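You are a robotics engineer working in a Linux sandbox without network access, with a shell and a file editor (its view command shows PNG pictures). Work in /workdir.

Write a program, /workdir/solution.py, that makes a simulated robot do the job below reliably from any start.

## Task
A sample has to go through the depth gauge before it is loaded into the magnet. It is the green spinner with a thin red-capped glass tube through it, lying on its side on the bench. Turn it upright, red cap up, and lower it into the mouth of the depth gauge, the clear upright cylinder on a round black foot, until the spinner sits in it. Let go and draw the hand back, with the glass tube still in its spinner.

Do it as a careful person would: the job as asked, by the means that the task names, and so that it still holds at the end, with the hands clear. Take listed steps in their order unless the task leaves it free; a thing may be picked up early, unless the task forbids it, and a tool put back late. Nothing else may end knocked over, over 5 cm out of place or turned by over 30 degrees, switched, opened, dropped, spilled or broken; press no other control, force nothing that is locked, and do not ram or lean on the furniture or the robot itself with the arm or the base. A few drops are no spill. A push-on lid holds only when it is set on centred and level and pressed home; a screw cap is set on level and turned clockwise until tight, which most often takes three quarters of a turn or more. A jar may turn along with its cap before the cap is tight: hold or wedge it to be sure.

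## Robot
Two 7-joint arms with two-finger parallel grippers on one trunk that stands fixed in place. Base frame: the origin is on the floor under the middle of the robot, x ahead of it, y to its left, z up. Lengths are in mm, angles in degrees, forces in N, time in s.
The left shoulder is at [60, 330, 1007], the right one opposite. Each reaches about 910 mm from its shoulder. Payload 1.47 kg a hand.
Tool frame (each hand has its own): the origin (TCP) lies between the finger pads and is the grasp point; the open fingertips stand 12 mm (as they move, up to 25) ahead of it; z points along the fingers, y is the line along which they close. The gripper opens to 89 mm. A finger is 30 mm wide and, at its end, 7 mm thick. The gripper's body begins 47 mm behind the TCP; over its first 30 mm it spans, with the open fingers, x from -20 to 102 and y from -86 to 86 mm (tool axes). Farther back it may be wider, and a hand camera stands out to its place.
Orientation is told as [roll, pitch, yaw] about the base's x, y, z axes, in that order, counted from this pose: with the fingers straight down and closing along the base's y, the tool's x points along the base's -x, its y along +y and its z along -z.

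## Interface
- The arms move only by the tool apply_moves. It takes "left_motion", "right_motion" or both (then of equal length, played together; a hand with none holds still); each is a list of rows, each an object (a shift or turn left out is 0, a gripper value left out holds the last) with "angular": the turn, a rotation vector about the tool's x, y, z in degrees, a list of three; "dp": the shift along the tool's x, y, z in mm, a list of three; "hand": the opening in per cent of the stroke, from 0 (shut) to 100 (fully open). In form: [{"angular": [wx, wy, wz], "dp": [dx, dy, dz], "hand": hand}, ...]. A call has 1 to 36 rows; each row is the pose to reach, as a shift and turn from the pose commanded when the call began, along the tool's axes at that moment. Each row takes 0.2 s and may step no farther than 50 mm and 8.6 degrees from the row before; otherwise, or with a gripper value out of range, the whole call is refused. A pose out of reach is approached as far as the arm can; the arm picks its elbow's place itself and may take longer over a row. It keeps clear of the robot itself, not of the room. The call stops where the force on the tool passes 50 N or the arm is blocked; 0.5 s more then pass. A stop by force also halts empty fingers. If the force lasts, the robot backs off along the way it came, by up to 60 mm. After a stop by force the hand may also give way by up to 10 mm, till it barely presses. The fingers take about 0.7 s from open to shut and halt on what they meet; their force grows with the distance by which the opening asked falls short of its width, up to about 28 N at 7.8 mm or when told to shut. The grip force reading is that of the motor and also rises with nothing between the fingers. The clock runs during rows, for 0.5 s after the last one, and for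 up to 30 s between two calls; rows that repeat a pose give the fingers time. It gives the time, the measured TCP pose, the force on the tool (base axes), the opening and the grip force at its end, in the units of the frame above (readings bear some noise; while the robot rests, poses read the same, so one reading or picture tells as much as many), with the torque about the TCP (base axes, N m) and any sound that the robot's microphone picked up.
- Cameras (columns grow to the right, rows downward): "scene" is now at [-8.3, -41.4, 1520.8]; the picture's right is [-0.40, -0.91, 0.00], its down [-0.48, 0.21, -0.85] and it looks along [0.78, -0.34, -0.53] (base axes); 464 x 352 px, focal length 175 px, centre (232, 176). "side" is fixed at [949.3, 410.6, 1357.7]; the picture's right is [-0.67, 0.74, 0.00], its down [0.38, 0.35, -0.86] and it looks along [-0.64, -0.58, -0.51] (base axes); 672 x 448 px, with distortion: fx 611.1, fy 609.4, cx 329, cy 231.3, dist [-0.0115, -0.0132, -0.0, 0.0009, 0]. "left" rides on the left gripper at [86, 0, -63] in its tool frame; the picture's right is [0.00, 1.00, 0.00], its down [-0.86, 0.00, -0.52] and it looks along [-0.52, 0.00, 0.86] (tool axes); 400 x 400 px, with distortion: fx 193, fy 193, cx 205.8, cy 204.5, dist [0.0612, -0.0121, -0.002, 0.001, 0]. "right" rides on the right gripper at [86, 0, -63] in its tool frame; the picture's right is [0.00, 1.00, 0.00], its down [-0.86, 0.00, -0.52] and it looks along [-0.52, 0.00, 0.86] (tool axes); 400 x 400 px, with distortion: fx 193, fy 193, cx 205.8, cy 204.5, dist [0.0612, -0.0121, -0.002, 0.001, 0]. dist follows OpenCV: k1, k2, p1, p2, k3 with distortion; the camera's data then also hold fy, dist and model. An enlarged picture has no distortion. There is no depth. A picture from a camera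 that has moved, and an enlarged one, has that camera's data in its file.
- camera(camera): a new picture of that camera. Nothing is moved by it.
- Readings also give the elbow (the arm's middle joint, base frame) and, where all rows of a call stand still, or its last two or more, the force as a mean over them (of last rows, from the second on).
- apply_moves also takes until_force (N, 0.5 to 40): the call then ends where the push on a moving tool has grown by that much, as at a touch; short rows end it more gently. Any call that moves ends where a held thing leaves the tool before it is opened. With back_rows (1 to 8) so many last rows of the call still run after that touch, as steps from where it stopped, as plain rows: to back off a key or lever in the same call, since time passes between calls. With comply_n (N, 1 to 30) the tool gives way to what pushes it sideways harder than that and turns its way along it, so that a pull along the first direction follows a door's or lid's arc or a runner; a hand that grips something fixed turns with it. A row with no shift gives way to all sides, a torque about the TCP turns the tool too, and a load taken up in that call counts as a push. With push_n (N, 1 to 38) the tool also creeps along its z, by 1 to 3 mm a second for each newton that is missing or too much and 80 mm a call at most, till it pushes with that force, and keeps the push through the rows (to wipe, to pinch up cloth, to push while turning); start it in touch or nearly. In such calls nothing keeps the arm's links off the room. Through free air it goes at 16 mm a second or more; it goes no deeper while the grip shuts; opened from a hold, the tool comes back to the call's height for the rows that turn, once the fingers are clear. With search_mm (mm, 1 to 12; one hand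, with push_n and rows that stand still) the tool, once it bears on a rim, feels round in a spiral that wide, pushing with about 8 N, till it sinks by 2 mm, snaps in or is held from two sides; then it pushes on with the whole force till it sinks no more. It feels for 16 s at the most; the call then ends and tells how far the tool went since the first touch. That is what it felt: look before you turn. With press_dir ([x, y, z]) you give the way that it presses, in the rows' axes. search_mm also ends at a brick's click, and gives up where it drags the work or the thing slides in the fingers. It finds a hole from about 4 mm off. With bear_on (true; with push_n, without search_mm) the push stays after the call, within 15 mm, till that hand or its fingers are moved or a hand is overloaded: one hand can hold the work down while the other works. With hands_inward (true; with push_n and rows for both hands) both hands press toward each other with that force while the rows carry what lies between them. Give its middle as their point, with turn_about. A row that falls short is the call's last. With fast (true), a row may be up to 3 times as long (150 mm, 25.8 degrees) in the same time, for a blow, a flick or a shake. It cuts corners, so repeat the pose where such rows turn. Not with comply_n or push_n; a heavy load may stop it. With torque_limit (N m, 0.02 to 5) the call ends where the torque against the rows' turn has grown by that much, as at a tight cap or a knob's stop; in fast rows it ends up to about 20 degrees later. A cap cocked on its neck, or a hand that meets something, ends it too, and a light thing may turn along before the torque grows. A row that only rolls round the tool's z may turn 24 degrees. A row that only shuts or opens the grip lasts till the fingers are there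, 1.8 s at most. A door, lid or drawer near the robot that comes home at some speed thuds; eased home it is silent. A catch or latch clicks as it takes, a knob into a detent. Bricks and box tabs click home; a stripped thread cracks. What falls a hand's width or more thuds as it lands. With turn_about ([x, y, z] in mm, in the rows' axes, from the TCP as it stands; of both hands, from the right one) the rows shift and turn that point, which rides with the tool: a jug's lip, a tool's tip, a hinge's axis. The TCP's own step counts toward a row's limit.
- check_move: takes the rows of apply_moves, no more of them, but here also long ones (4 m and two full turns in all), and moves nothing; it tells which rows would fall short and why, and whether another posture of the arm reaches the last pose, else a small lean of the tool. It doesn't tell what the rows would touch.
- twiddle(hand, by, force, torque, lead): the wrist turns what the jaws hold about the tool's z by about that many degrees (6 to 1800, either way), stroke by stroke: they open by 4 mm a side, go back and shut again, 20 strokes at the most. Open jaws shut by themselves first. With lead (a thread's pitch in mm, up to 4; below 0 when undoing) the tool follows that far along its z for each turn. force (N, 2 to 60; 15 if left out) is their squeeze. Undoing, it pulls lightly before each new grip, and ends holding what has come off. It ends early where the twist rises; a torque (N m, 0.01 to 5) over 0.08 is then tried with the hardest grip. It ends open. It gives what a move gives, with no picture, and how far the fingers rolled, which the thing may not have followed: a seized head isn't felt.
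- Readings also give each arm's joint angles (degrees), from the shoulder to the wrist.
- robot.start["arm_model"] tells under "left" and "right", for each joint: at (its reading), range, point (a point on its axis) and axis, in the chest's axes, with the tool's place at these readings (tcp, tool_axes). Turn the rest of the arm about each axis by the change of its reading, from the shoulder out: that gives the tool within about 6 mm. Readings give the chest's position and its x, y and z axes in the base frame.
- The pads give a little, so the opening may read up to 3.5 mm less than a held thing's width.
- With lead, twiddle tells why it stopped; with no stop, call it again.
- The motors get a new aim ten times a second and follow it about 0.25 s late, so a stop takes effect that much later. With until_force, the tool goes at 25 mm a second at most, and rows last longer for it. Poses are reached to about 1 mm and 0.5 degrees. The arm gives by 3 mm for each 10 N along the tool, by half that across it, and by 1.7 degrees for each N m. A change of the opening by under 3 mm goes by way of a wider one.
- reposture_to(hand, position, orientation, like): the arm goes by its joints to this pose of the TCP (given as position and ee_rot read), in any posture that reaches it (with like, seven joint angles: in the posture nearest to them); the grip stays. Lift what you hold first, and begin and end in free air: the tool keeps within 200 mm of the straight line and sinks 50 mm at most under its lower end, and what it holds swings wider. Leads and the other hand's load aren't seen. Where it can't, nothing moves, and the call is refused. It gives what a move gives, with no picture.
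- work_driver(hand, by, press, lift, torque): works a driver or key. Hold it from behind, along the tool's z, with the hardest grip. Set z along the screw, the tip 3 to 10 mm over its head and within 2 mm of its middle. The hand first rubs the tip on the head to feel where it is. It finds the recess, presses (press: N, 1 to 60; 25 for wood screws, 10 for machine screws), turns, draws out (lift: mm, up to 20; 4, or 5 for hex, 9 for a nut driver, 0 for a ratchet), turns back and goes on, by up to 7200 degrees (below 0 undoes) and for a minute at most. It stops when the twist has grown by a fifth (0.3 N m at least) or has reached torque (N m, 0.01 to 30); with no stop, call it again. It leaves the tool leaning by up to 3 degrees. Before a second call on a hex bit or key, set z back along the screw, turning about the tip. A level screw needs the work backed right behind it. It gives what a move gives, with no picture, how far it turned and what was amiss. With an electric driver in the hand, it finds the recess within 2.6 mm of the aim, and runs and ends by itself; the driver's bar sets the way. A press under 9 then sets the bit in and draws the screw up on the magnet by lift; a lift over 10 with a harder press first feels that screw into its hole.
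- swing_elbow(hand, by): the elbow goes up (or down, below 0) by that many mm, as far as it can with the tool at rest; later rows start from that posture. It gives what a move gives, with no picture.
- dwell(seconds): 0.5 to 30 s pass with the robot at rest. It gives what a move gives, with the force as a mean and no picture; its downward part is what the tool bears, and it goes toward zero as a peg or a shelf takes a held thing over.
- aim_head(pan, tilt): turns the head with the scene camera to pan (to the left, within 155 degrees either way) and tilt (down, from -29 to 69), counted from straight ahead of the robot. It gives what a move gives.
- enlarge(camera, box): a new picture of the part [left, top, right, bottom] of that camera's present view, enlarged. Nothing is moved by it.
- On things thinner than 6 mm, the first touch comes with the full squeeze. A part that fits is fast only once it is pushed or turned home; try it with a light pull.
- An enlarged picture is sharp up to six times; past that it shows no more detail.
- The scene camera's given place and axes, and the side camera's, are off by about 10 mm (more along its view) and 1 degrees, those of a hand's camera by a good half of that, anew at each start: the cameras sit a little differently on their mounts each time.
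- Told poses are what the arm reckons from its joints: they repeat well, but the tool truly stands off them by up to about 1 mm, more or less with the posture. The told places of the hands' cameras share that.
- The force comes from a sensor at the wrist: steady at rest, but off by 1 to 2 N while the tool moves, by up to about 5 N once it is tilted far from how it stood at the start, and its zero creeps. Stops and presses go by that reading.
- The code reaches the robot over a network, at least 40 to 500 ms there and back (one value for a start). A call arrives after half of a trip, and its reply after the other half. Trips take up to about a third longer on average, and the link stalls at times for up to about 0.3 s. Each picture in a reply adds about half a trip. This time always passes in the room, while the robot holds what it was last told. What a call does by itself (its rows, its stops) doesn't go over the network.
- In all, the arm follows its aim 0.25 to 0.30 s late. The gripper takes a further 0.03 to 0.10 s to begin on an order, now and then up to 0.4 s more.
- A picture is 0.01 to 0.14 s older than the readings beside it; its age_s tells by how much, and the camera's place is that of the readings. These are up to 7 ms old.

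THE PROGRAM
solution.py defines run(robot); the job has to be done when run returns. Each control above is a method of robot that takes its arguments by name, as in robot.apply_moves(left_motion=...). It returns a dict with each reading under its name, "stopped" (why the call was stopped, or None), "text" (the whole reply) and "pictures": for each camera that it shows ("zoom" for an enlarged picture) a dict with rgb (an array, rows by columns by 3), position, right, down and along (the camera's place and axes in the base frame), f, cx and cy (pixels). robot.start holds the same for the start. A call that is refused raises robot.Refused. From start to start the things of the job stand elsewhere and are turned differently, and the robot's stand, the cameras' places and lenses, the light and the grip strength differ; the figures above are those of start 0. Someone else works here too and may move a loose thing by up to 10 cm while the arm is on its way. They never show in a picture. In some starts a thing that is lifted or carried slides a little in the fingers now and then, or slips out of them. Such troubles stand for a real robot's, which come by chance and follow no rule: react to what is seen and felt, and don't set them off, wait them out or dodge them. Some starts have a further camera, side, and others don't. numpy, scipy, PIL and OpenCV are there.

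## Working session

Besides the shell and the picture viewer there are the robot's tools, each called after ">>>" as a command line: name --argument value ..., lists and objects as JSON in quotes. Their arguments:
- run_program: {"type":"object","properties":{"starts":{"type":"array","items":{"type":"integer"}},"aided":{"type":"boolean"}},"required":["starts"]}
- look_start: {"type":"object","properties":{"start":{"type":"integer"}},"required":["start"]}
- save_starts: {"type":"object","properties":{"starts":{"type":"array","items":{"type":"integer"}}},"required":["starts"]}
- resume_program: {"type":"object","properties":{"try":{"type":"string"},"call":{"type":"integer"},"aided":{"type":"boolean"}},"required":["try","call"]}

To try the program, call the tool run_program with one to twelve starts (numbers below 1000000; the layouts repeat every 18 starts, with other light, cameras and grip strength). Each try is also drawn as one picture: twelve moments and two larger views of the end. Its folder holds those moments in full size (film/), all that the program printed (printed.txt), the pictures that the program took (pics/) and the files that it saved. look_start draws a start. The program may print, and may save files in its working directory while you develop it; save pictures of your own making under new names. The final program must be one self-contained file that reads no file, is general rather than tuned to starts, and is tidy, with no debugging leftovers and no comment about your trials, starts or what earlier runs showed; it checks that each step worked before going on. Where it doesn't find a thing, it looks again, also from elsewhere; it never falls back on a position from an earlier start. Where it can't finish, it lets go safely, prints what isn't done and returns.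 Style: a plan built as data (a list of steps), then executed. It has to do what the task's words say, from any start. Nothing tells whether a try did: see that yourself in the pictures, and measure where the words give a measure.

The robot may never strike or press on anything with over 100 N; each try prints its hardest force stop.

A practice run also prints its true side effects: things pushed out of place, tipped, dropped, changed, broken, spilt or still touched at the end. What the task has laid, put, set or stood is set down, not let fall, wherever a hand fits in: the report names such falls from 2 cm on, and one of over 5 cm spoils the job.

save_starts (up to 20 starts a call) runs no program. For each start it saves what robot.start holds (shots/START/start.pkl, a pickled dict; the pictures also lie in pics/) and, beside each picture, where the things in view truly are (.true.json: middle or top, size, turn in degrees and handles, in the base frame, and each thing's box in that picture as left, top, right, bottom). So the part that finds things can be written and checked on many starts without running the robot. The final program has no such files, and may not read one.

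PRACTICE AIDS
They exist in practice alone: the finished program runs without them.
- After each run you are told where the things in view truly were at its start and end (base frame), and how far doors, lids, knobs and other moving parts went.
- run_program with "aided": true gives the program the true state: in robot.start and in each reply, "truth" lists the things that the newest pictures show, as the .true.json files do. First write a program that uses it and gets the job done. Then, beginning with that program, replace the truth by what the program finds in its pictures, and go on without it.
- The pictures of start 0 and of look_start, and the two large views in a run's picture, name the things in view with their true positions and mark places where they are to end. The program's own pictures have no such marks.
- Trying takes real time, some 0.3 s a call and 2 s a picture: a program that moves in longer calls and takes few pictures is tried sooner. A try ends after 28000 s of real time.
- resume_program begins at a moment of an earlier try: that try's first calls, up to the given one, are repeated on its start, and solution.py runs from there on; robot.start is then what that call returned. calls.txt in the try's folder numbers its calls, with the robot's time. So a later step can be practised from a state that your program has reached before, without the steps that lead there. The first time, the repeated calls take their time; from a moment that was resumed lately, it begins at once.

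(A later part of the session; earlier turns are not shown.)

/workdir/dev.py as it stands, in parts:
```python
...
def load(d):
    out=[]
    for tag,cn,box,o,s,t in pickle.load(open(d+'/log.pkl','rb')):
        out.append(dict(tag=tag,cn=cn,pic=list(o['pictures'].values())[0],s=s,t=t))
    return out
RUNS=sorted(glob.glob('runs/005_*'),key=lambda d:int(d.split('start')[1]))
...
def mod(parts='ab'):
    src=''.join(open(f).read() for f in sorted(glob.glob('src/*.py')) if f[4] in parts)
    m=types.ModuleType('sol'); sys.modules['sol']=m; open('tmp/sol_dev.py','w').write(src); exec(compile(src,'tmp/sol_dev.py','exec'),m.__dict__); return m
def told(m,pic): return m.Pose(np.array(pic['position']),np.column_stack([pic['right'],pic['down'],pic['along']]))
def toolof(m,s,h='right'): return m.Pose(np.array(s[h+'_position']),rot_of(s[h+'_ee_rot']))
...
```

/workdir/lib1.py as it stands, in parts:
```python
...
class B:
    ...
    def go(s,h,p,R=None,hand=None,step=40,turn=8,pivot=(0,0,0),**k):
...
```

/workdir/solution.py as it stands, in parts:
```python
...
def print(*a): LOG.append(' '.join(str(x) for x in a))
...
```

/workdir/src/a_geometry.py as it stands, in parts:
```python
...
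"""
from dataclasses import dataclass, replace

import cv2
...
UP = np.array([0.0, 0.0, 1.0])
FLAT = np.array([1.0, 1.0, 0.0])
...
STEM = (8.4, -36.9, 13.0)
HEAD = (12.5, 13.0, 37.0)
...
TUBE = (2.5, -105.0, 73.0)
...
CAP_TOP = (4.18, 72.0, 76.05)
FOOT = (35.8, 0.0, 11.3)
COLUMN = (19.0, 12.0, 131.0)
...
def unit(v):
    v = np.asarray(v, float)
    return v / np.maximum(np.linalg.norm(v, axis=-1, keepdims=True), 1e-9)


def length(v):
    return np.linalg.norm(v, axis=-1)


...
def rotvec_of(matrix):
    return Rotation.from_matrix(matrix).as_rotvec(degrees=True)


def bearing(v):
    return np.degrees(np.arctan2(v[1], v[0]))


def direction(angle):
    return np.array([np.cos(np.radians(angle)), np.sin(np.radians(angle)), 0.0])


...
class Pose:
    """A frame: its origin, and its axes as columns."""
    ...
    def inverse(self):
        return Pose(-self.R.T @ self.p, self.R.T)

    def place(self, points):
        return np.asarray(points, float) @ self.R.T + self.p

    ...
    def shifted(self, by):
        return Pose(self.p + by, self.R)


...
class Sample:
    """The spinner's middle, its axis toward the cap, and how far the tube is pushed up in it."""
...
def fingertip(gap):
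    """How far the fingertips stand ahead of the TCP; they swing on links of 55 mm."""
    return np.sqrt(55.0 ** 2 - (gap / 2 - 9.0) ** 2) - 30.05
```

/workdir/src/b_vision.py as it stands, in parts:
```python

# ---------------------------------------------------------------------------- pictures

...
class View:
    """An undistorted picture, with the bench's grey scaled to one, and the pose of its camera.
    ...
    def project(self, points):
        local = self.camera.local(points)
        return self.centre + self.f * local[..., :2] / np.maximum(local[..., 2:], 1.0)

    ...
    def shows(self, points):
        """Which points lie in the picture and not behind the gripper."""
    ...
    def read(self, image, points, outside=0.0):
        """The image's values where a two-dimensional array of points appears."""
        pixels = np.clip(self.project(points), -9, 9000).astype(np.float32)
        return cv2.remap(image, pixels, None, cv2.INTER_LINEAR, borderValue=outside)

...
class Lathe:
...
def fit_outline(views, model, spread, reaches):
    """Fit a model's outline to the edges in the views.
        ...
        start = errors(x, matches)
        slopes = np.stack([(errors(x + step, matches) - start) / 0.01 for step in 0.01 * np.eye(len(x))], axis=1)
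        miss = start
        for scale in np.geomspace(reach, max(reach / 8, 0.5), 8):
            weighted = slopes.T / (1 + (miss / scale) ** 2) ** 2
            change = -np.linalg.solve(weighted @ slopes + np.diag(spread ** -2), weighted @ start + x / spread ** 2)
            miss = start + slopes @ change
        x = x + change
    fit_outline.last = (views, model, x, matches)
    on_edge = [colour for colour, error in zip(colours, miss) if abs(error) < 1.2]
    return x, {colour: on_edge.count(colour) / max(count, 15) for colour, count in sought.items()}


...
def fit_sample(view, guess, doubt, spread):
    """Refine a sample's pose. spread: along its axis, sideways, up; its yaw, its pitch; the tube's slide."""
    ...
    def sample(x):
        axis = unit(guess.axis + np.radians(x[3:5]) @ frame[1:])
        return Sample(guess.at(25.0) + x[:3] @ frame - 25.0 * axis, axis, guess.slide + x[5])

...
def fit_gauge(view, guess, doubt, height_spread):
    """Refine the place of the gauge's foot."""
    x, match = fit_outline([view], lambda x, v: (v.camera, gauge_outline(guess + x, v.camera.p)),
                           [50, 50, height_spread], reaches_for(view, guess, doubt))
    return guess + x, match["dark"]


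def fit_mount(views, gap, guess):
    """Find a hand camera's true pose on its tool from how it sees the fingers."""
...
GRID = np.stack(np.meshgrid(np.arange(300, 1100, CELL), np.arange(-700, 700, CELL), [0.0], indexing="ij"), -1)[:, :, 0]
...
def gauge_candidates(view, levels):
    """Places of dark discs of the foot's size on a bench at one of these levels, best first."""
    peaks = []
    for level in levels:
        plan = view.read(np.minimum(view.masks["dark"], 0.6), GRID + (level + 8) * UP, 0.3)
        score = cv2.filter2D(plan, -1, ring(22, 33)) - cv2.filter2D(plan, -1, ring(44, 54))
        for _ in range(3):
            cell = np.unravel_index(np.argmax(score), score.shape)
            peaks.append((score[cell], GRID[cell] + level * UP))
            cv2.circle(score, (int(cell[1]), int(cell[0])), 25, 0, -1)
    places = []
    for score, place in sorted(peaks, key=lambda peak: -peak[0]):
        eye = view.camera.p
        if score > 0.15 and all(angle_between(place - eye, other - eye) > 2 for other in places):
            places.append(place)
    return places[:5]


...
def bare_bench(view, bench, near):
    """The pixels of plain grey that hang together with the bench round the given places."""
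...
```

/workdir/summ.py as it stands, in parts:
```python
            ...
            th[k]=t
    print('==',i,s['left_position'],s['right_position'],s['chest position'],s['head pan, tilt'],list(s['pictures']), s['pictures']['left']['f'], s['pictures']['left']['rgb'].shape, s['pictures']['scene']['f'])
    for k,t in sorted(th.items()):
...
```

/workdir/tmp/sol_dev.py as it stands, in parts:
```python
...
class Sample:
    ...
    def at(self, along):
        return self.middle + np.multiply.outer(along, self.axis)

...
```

View /workdir/tmp/m2.png

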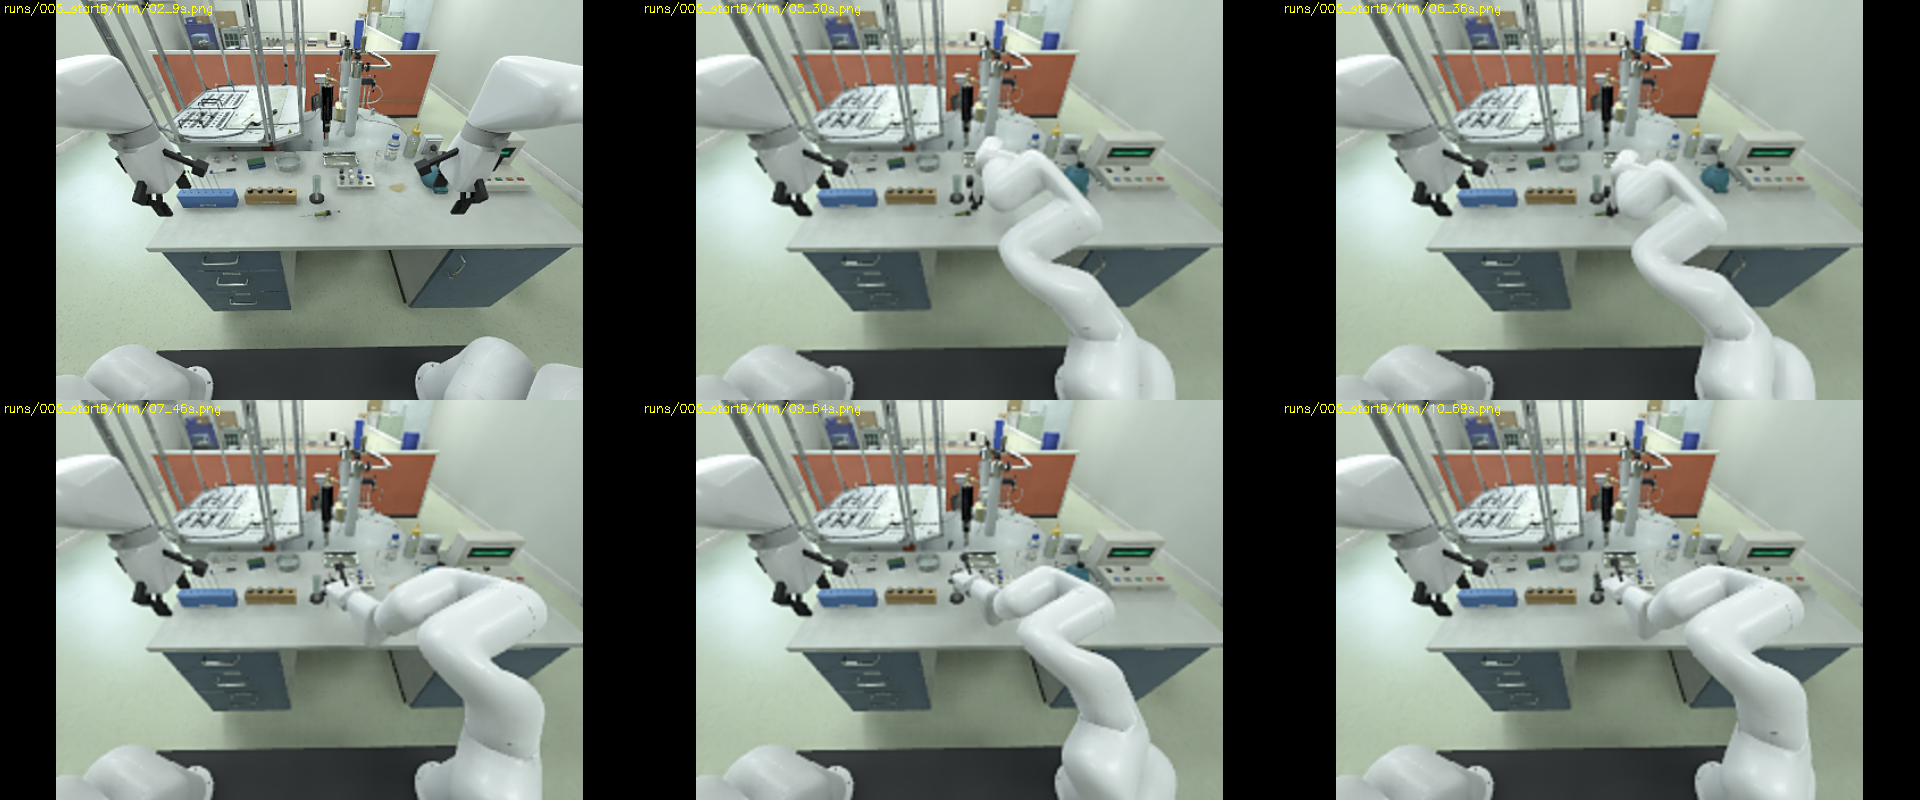

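```bash
cd /workdir && grep -B3 -A3 "heard: pop" runs/00*/mylog.txt | cut -c1-260; cat > t3.py <<'EOF'
from dev import *
m=mod(); MT=pickle.load(open('tmp/mounts.pkl','rb')); ims=[]
for d in RUNS:
    L=load(d); F=[e for e in L if e['tag'] in('fingerA','fingerB')]; out=[]
    pair=F[:2]; g=toolof(m,pair[0]['s']).inverse()@told(m,pair[0]['pic'])
    mt,q=m.fit_mount([m.View(e['pic'],g) for e in pair],pair[0]['s']['right_finger_gap'],g)
    for e in L:
        if '_' not in e['tag']: continue
        nm,w=e['tag'].split('_'); t=e['t']
        if nm not in('head','look1','look2','look3','pre'): continue
        T=toolof(m,e['s']); gap=e['s']['right_finger_gap']; v=m.View(e['pic'],T@mt,T,gap) if nm!='head' else m.View(e['pic'],told(m,e['pic']))
        if w=='gauge':
            G=t['goal']-[0,0,81]; g,q=m.fit_gauge(v,G+[4,-4,3],14,40); out.append(f'{nm[-1]}G{(g-G)[2]:+.1f}/{q:.2f}')
        elif 'tube cap' in t:
            a=unit(t['tube cap']-t['mounted red-capped tube']); S=(t['loaded spinner']+t['tube cap']+t['mounted red-capped tube']-55.8*a)/3
            s,q=m.fit_sample(v,m.Sample(S+[1,1,0],a),8,[10,10,10,10,3,1]); out.append(f'{nm[-1]}S{s.at(30)[2]-813.75:+.1f}')
    print(d[-7:],*out)
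EOF
python t3.py
```

```text
runs/005_start3/mylog.txt-     truth apply_moves 26.3 [643.  65. 811.] [650.  -6. 817.] [736.  90. 881.] tool [-46.7 -17.4  25.9] [19.6  7.2 14.9]
runs/005_start3/mylog.txt-go right [646.8  29.  829.5] err [  1.6 -15.3   3.8] [-7.82 -2.54 19.85] [46.6, 54.9, -31.5, 63.0, 31.8, 69.3, 79.2] 26.3 F [0.7, 0.1, 0.3] gap 44.5 0.1 []
runs/005_start3/mylog.txt-     truth apply_moves 27.4 [610.  57. 811.] [658.   1. 816.] [736.  90. 881.] tool [-54.6  15.2  26.1] [16.2 -3.5 16. ]
runs/005_start3/mylog.txt:go right [646.8  29.  829.5] err [  1.4 -16.1   3.6] [-7.82 -2.54 19.85] [46.7, 54.7, -31.5, 63.3, 31.8, 69.2, 79.1] 27.4 F [0.4, 0.2, 0.1] gap 14.4 0.0 ['heard: pop']
runs/005_start3/mylog.txt-     truth dwell 28.6 [610.  57. 811.] [658.   1. 816.] [736.  90. 881.] tool [-54.6  15.2  26. ] [16.2 -3.5 15.9]
runs/005_start3/mylog.txt-     truth apply_moves 30.3 [610.  58. 811.] [655.   1. 816.] [736.  90. 881.] tool [-46.5  10.1  65.1] [23.8 -5.6 55. ]
runs/005_start3/mylog.txt-go right [641.8  29.  869.5] err [ -0.7 -12.8   3.1] [-7.82 -2.54 19.85] [47.4, 51.3, -32.1, 62.6, 30.2, 72.9, 80.6] 30.3 F [0.2, 0.0, 0.3] gap 14.4 0.1 []
_start1 dG-14.5/0.91 1S-1.4 1G-2.0/0.91 2S-1.0 2G-0.4/0.83 3S-0.7 3G+1.1/0.94 eS+0.0
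_start2 dG-12.3/0.92 1S-1.4 1G-1.6/1.00 2S-0.4 2G-0.0/0.80 3S+0.0 3G+0.8/0.82 eS-0.3
_start3 dG+3.8/0.95 1S+2.9 1G+3.7/0.91 2S+0.8 2G+1.4/0.87 3S+1.2 3G+1.3/0.85 eS+1.1
_start4 dG+0.3/0.89 1S+0.1 1G+0.8/0.90 2S-1.2 2G+0.4/0.83 3S-3.1 3G+0.0/0.81 eS-1.1
_start5 dG-10.7/0.90 1S+0.9 1G-0.1/0.96 2S+0.4 2G-0.1/0.87 3S-1.1 3G+0.5/0.84 eS-1.3
_start6 dG-1.8/0.90 1S+1.3 1G+1.2/0.87 2S-0.5 2G+0.1/0.82 3S-1.1 3G-1.0/0.73 eS-1.3
_start7 dG+21.5/0.88 1S-1.2 1G-0.4/0.86 2S-2.1 2G-0.7/0.83 3S-2.9 3G-0.4/0.85 eS-1.4
_start8 dG+3.5/0.88 1S-0.9 1G-0.9/0.89 2S+0.5 2G+0.5/0.88 3S+0.2 3G-0.3/0.86 eS+0.6
_start9 dG+5.0/0.04 1S-1.4 1G-0.4/0.82 2S-0.8 2G-0.1/0.82 3S-0.5 3G-0.2/0.84 eS+0.2
start10 dG-2.0/0.64 1S-1.2 1G-1.3/0.84 2S-0.9 2G-1.1/0.82 3S+0.6 3G-1.4/0.83 eS-0.2
start13 dG-0.7/0.63 1S-0.3 1G-0.1/0.83 2S-0.8 2G-0.2/0.82 3S+0.7 3G-0.1/0.85 eS+0.8
start17 dG+8.1/0.91 1S-1.7 1G-2.0/0.92 2S-1.7 2G-1.5/0.84 3S-1.3 3G-1.7/1.00 eS-0.1
```

```bash
cd /workdir && cat > src/c_planning.py <<'EOF'


# ---------------------------------------------------------------------------- poses of a hand

STRETCH_LIMIT = 638.0  # of 649 from the shoulder to the wrist, with the elbow straight
HEADING_LIMIT = 168.0  # how far the wrist rolls the camera away from pointing outward
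MOUTH = COLUMN[2]
SEATED = MOUTH - HEAD[1]  # heights of the spinner's middle over the bench
ON_RIM = MOUTH - STEM[1]
TIP_AT_MOUTH = MOUTH - TUBE[1]
HEADROOM = 15.0


def attitude(heading, pitch, roll=0.0):
    """The tool's axes with the camera toward heading, and pitched up from pointing down."""
    return Rotation.from_euler("ZXY", [heading, roll, -pitch], degrees=True).as_matrix() @ np.diag([1.0, -1.0, -1.0])


def hand_points(gap):
    """Points that fill the gripper and its camera, in the tool's frame."""
    tip, pad = fingertip(gap), gap / 2
    finger = np.array([[[-15, pad, tip - 19], [15, pad + 7, tip]],
                       [[-15, pad, tip - 38], [15, pad + 14, tip - 19]],
                       [[-18, pad, -95], [18, pad + 42, tip - 38]]])
    body = [[[-40, -55, -170], [40, 55, -77]], [[20, -25, -110], [105, 25, -47]]]
    boxes = np.concatenate([finger, finger * [1, -1, 1], body])
    shares = np.stack(np.meshgrid(*[np.linspace(0, 1, 6)] * 3), -1).reshape(-1, 3)
    return (boxes[:, :1] + shares * (boxes[:, 1:] - boxes[:, :1])).reshape(-1, 3)


def sample_points(sample):
    return sample.at(np.linspace(TUBE[1], CAP_TOP[2], 19) + sample.slide)


def gauge_clearance(points, foot):
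    radius, height = length((points - foot) * FLAT), points[:, 2] - foot[2]
    return min(np.maximum(radius - part[0], height - part[2]).min() for part in (FOOT, COLUMN))


@dataclass(frozen=True)
class Grip:
    """Where the fingertips cross the spinner, how far the hand leans toward the cap,
    and whether its camera is on the cap's side (1) or the other (-1)."""
    along: float
    lean: float
    camera: int = 1

    @property
    def width(self):
        return 2 * (HEAD if self.along > 0 else STEM)[0]

    @property
    def opening(self):
        return self.width + 9

    def pose(self, sample, toward, bench):
        """The pose that takes this grip from the given side, as deep as the bench allows."""
        out = unit(toward - (toward @ sample.axis) * sample.axis)
        cos, sin = direction(self.lean)[:2]
        x, z = self.camera * (cos * sample.axis - sin * out), -sin * sample.axis - cos * out
        crossing = sample.at(self.along)
        room = crossing[2] - 15 * abs(x[2]) - bench - 1.2
        depth = min(11.0, room / max(out[2], 0.01))
        return Pose(crossing - depth * out - fingertip(self.width) * z, np.column_stack([x, np.cross(z, x), z]))


# The first ones can go on to the gauge; the others serve to lay the sample in a better place.
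GRIPS = [Grip(along, 17) for along in (30, 34, 38)] + [
    Grip(along, lean * camera, camera) for along in (28, -14) for lean in (0, 20, -20) for camera in (1, -1)]


class Workspace:
    """The poses and ways that are open to one arm."""

    def __init__(self, shoulder):
        self.shoulder = shoulder

    def outward(self, place):
        return unit((place - self.shoulder) * FLAT)

    def angles(self, pose):
        """Heading, pitch and roll, with the heading counted the way round that the wrist can go."""
        heading, roll, pitch = Rotation.from_matrix(pose.R @ attitude(0, 0)).as_euler("ZXY", degrees=True)
        outward = bearing(pose.p - self.shoulder)
        return np.array([outward + (heading - outward + 180) % 360 - 180, -pitch, roll])

    def stretch(self, pose):
        """From the shoulder to the wrist, which is 247 mm behind the TCP and 76 mm off its axis."""
        x, y, z = pose.local(self.shoulder)
        return np.hypot(np.hypot(x, y) - 76, z + 247)

    def reaches(self, pose):
        twist = self.angles(pose)[0] - bearing(pose.p - self.shoulder)
        return self.stretch(pose) <= STRETCH_LIMIT and abs(twist) <= HEADING_LIMIT

    def drawn_in(self, pose, ease=0.0):
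        """The pose, brought toward the shoulder as far as the arm needs it."""
        for _ in range(5):
            pose = pose.shifted(-max(self.stretch(pose) + ease - STRETCH_LIMIT, 0) * self.outward(pose.p))
        return pose

    def raised(self, pose, points, level, ease=0.0):
        """The pose, lifted until these points of the tool's frame are all over the level."""
        return self.drawn_in(pose.shifted(max(level - pose.place(points)[:, 2].min(), 0) * UP), ease)

    def glide(self, start, goal, step, adjust=lambda pose, share: pose):
        """The poses that lead from start to goal in rows of at most step mm and 8 degrees."""
        first, last, count = self.angles(start), self.angles(goal), 1
        while True:
            poses = [adjust(Pose(start.p + share * (goal.p - start.p), attitude(*first + share * (last - first))), share)
                     for share in np.linspace(0, 1, count + 1)]
            excess = max(max(length(b.p - a.p) / step, length(rotvec_of(a.R.T @ b.R)) / 8)
                         for a, b in zip(poses, poses[1:]))
            if excess <= 1 or count > 500:
                return poses[1:]
            count = int(count * excess) + 1

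    def flight(self, start, goal, points, level, step):
        """The way up from start and across to over the goal, with the points kept over the level."""
        def adjust(pose, share):
            return self.raised(pose, points, level, ease * np.sin(np.pi * share))

        top, end = self.raised(start, points, level), self.raised(goal, points, level)
        ease = min(30.0, length(self.angles(top) - self.angles(end)) / 2)
        return self.glide(start, top, min(step, 20)) + self.glide(top, end, step, adjust)

    def upright(self, held, foot, height):
        """The pose that stands the held sample over the gauge, with its middle at that height."""
        def frame(up, forward):
            side = unit(np.cross(up, forward))
            return np.column_stack([np.cross(side, up), side, up])

        R = frame(UP, self.outward(foot)) @ frame(held.axis, [0, 0, 1]).T
        return Pose(foot + height * UP - R @ held.middle, R)

    def can_insert(self, held, foot):
        """Whether a sample so held gets into the gauge, with the camera seeing the gauge's foot."""
        lean = bearing([held.axis[0], -held.axis[2]])
        lower_corner = (np.array([-15, 0, fingertip(2 * HEAD[0])]) - held.middle) @ held.axis
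        return (7 < lean < 36 and 3 < lower_corner < 32
                and self.reaches(self.upright(held, foot, TIP_AT_MOUTH - held.slide + HEADROOM / 2)))

    def clearance(self, pose, sample, opening, foot):
        """How near the hand comes to the gauge on its way to this pose, and the sample on its way up."""
        hand = hand_points(opening)
        held = pose.local(sample_points(sample))
        top = self.raised(pose, hand, foot[2] + MOUTH + HEADROOM)
        ready = self.drawn_in(pose.shifted(-50 * pose.R[:, 2]))
        gaps = [gauge_clearance(a.shifted(share * (b.p - a.p)).place(hand), foot)
                for a, b in ((pose, ready), (ready, top), (pose, top)) for share in (0, 0.25, 0.5, 0.75)]
        gaps += [gauge_clearance(pose.shifted(share * (top.p - pose.p)).place(held), foot) - HEAD[0]
                 for share in (0.3, 0.6, 0.9)]
        return min(gaps)


class Clutter:
    """Where other things may stand: wherever none of the views sees through to the bare bench."""

    def __init__(self):
        self.views = []

    def add(self, view, foot, sample):
        bare = bare_bench(view, foot[2], [foot, sample.middle])
        known = [(point, HEAD[0] + 8) for point in sample_points(sample)] + [(foot + 5 * UP, FOOT[0] + 12)]
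        known += [(foot + height * UP, COLUMN[0] + 6) for height in np.linspace(20, MOUTH, 12)]
        for point, radius in known:
            depth = view.camera.local(point)[2]
            if depth > 50:
                cv2.circle(bare, tuple(int(v) for v in view.project(point)), int(radius * view.f / depth) + 1, 1, -1)
        self.views.append((view, bare))

    def share(self, points):
        """The share of these points that may lie in something."""
        free = [(view.read(bare, points[None])[0] > 0.5) & view.shows(points) for view, bare in self.views]
        shown = [view.shows(points) for view, _ in self.views]
        return np.mean((np.sum(shown, axis=0) >= 2) & ~np.any(free, axis=0))

    def is_bare(self, points):
        """Whether the bench was seen to be bare at all of these points."""
        free = [(view.read(bare, points[None])[0] > 0.5) & view.shows(points) for view, bare in self.views]
        return bool(np.all(np.any(free, axis=0)))
EOF
cat > src/d_robot.py <<'EOF'


# ---------------------------------------------------------------------------- the robot

class Setback(Exception):
    """A step did not work."""


def camera_pose(picture):
    return Pose(np.asarray(picture["position"], float),
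                np.column_stack([picture["right"], picture["down"], picture["along"]]))


class Eye:
    """A camera that is used through enlarged pictures, since those have no distortion."""

    def __init__(self, robot, name):
        self.robot, self.name = robot, name
        self.lens = robot.start["pictures"].get(name) or robot.camera(camera=name)["pictures"][name]
        self.size = np.array(self.lens["rgb"].shape[1::-1])
        self.centre = np.array([self.lens["cx"], self.lens["cy"]])

    def picture(self, low, high):
        box = [int(round(v)) for v in (*np.clip(low, 0, self.size), *np.clip(high, 0, self.size))]
        return self.robot.enlarge(camera=self.name, box=box)["pictures"]["zoom"]

    def close_up(self, points, margin):
        """A view of these points and a margin in mm round them, or None where they are out of sight."""
        local = self.camera.local(points)
        if local[:, 2].min() < 20:
            return None
        scale = self.lens["f"] / local[:, 2:]
        low = np.maximum((self.centre + scale * (local[:, :2] - margin)).min(axis=0) - 2, 0)
        high = np.minimum((self.centre + scale * (local[:, :2] + margin)).max(axis=0) + 2, self.size)
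        return self.view(low, high) if (high - low).min() > 10 else None


class Head(Eye):
    """The scene camera."""

    camera = None

    def aim(self, pan, tilt):
        self.robot.aim_head(pan=pan, tilt=tilt)
        self.robot.dwell(seconds=0.5)

    def view(self, low, high):
        picture = self.picture(low, high)
        self.camera = camera_pose(picture)
        return View(picture, self.camera)

    def overview(self):
        half = self.lens["f"] * np.array([0.4, 0.3])
        return self.view(self.centre - half, self.centre + half)


class Arm(Eye):
    """An arm with its gripper and camera."""

    STROKE = 89.0

    def __init__(self, robot, name):
        super().__init__(robot, name)
        self.reading = robot.start
        chest = Pose(np.array(robot.start["chest position"]), np.array(robot.start["chest axes"]).T)
        self.space = Workspace(chest.place(robot.start["arm_model"][name]["point"][0]))
        self.side = np.sign(self.space.shoulder[1])
        self.rest = Pose(self.space.shoulder + [320, 0, 145], attitude(-90 * self.side, 0))
        self.aim = self.tool  # rows count from the commanded pose, which no reading tells
        self.mount = self.tool.inverse() @ camera_pose(self.lens)
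        self.mount_match = 0.0

    @property
    def tool(self):
        turned = Rotation.from_euler("xyz", self.reading[f"{self.name}_ee_rot"], degrees=True).as_matrix()
        return Pose(np.array(self.reading[f"{self.name}_position"], float), turned @ np.diag([-1.0, 1.0, -1.0]))

    @property
    def gap(self):
        return self.reading[f"{self.name}_finger_gap"]

    @property
    def camera(self):
        return self.tool @ self.mount

    def view(self, low, high):
        return View(self.picture(low, high), self.camera, self.tool, self.gap)

    def overview(self):
        return self.view((0, 0), self.size)

    def calibrate(self):
        """Improve the camera's pose on the tool from pictures of the wide open fingers."""
        told = self.robot_told_mount = getattr(self, "robot_told_mount", self.mount)
        views = [View(self.picture((left, 230), (left + 130, 360)), told) for left in (30, 255)]
        mount, match = fit_mount(views, self.gap, told)
        if match > max(self.mount_match, 0.7):
            self.mount, self.mount_match = mount, match

    def follow(self, poses, opening=None, **options):
        """Go through the poses; tells whether the hand got to the last without being stopped."""
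        hand = {} if opening is None else {"hand": float(min(100 * opening / self.STROKE, 100))}
        for first in range(0, len(poses), 36):
            start, batch = self.aim, poses[first:first + 36]
            rows = [{"dp": start.local(pose.p).tolist(), "angular": rotvec_of(start.R.T @ pose.R).tolist(), **hand}
                    for pose in batch]
            self.reading = self.robot.apply_moves(**{f"{self.name}_motion": rows}, **options)
            self.aim = batch[-1]
            if self.reading["stopped"]:
                way = unit(self.aim.p - start.p)
                self.aim = start.shifted(((self.tool.p - start.p) @ way) * way)
                if not self.is_at(self.aim, 2.0, 1.0):
                    self.aim = self.tool
                return False
            if not self.is_at(self.aim, 4.0, 2.0):
                raise Setback(f"the {self.name} arm fell short of a pose")
        return True

    def is_at(self, pose, distance, angle):
        return length(self.tool.p - pose.p) < distance and length(rotvec_of(self.tool.R.T @ pose.R)) < angle

    def move(self, goal, step=15.0, **options):
        if not self.follow(self.space.glide(self.aim, goal, step), **options):
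            raise Setback(f"the {self.name} hand was stopped on its way")

    def touches(self, shift, step, force):
        """Shift the hand until it meets something; tells whether it did."""
        return not self.follow(self.space.glide(self.aim, self.aim.shifted(shift), step), until_force=force)

    def open_to(self, opening):
        self.follow([self.aim] * 2, opening)

    def wait(self, seconds):
        self.reading = self.robot.dwell(seconds=seconds)

    def reposture(self, pose):
        """Go to the pose by the joints, in a posture like that of the start."""
        turned = Rotation.from_matrix(pose.R @ np.diag([-1.0, 1.0, -1.0])).as_euler("xyz", degrees=True)
        self.reading = self.robot.reposture_to(hand=self.name, position=pose.p.tolist(), orientation=turned.tolist(),
                                               like=list(self.robot.start[f"{self.name}_joint angles"]))
        self.aim = self.tool


# ---------------------------------------------------------------------------- finding the things

def confirm_gauge(eye, foot, doubt, height_spread):
    """The foot's place where close-ups show it near this guess, else None."""
    for _ in range(3):
        view = eye.close_up(foot + FOOT[0] * np.array([direction(a) for a in range(0, 360, 30)]), doubt + 8)
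        if view is None:
            return None
        guess, (foot, match) = foot, fit_gauge(view, foot, doubt, height_spread)
        shift = length(np.cross(foot - guess, unit(guess - view.camera.p)))
        if match > 0.5 and shift < doubt / 2:
            return foot
        if match < 0.25:
            return None
    return None


def confirm_sample(eye, sample, doubt, spread):
    """The sample's pose where close-ups show it near this guess, else None."""
    for _ in range(3):
        view = eye.close_up(sample.at(np.array([STEM[1], HEAD[2], CAP_TOP[2] + sample.slide])), doubt + 11)
        if view is None:
            return None
        guess, (sample, match) = sample, fit_sample(view, sample, doubt, spread)
        shift = length(np.cross(sample.middle - guess.middle, unit(guess.middle - view.camera.p)))
        if min(match.values()) > 0.35 and sum(match.values()) > 1.6 and shift < doubt / 2:
            return sample
        if sum(match.values()) < 0.5:
            return None
    return None


def spot(confirm, known, search):
    """Confirm a thing at its known place, or else the first of the candidates that a search gives."""
    found = None if known is None else confirm(known)
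    if found is None:
        found = next((thing for thing in map(confirm, search()) if thing is not None), None)
    return found
EOF
python - <<'EOF'
import re
p='/workdir/src/d_robot.py'; s=open(p).read()
s=s.replace('''        self.mount = self.tool.inverse() @ camera_pose(self.lens)
''','''        self.mount = self.told_mount = self.tool.inverse() @ camera_pose(self.lens)
''').replace('''        told = self.robot_told_mount = getattr(self, "robot_told_mount", self.mount)
        views = [View(self.picture((left, 230), (left + 130, 360)), told) for left in (30, 255)]
        mount, match = fit_mount(views, self.gap, told)
''','''        views = [View(self.picture((left, 230), (left + 130, 360)), self.told_mount) for left in (30, 255)]
        mount, match = fit_mount(views, self.gap, self.told_mount)
''')
open(p,'w').write(s)
p='/workdir/src/b_vision.py'; s=open(p).read()
s=s.replace('''        plan = view.read(np.minimum(view.masks["dark"], 0.6), GRID + (level + 8) * UP, 0.3)
''','''        cells = GRID + (level + 8) * UP
        plan = np.where(view.shows(cells), view.read(np.minimum(view.masks["dark"], 0.6), cells), np.float32(0.3))
''').replace('''    fit_outline.last = (views, model, x, matches)
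''','')
open(p,'w').write(s)
p='/workdir/src/a_geometry.py'; s=open(p).read()
s=s.replace('from dataclasses import dataclass, replace','from dataclasses import dataclass\nfrom typing import Callable')
open(p,'w').write(s)
EOF
```

```text
(no output)
```

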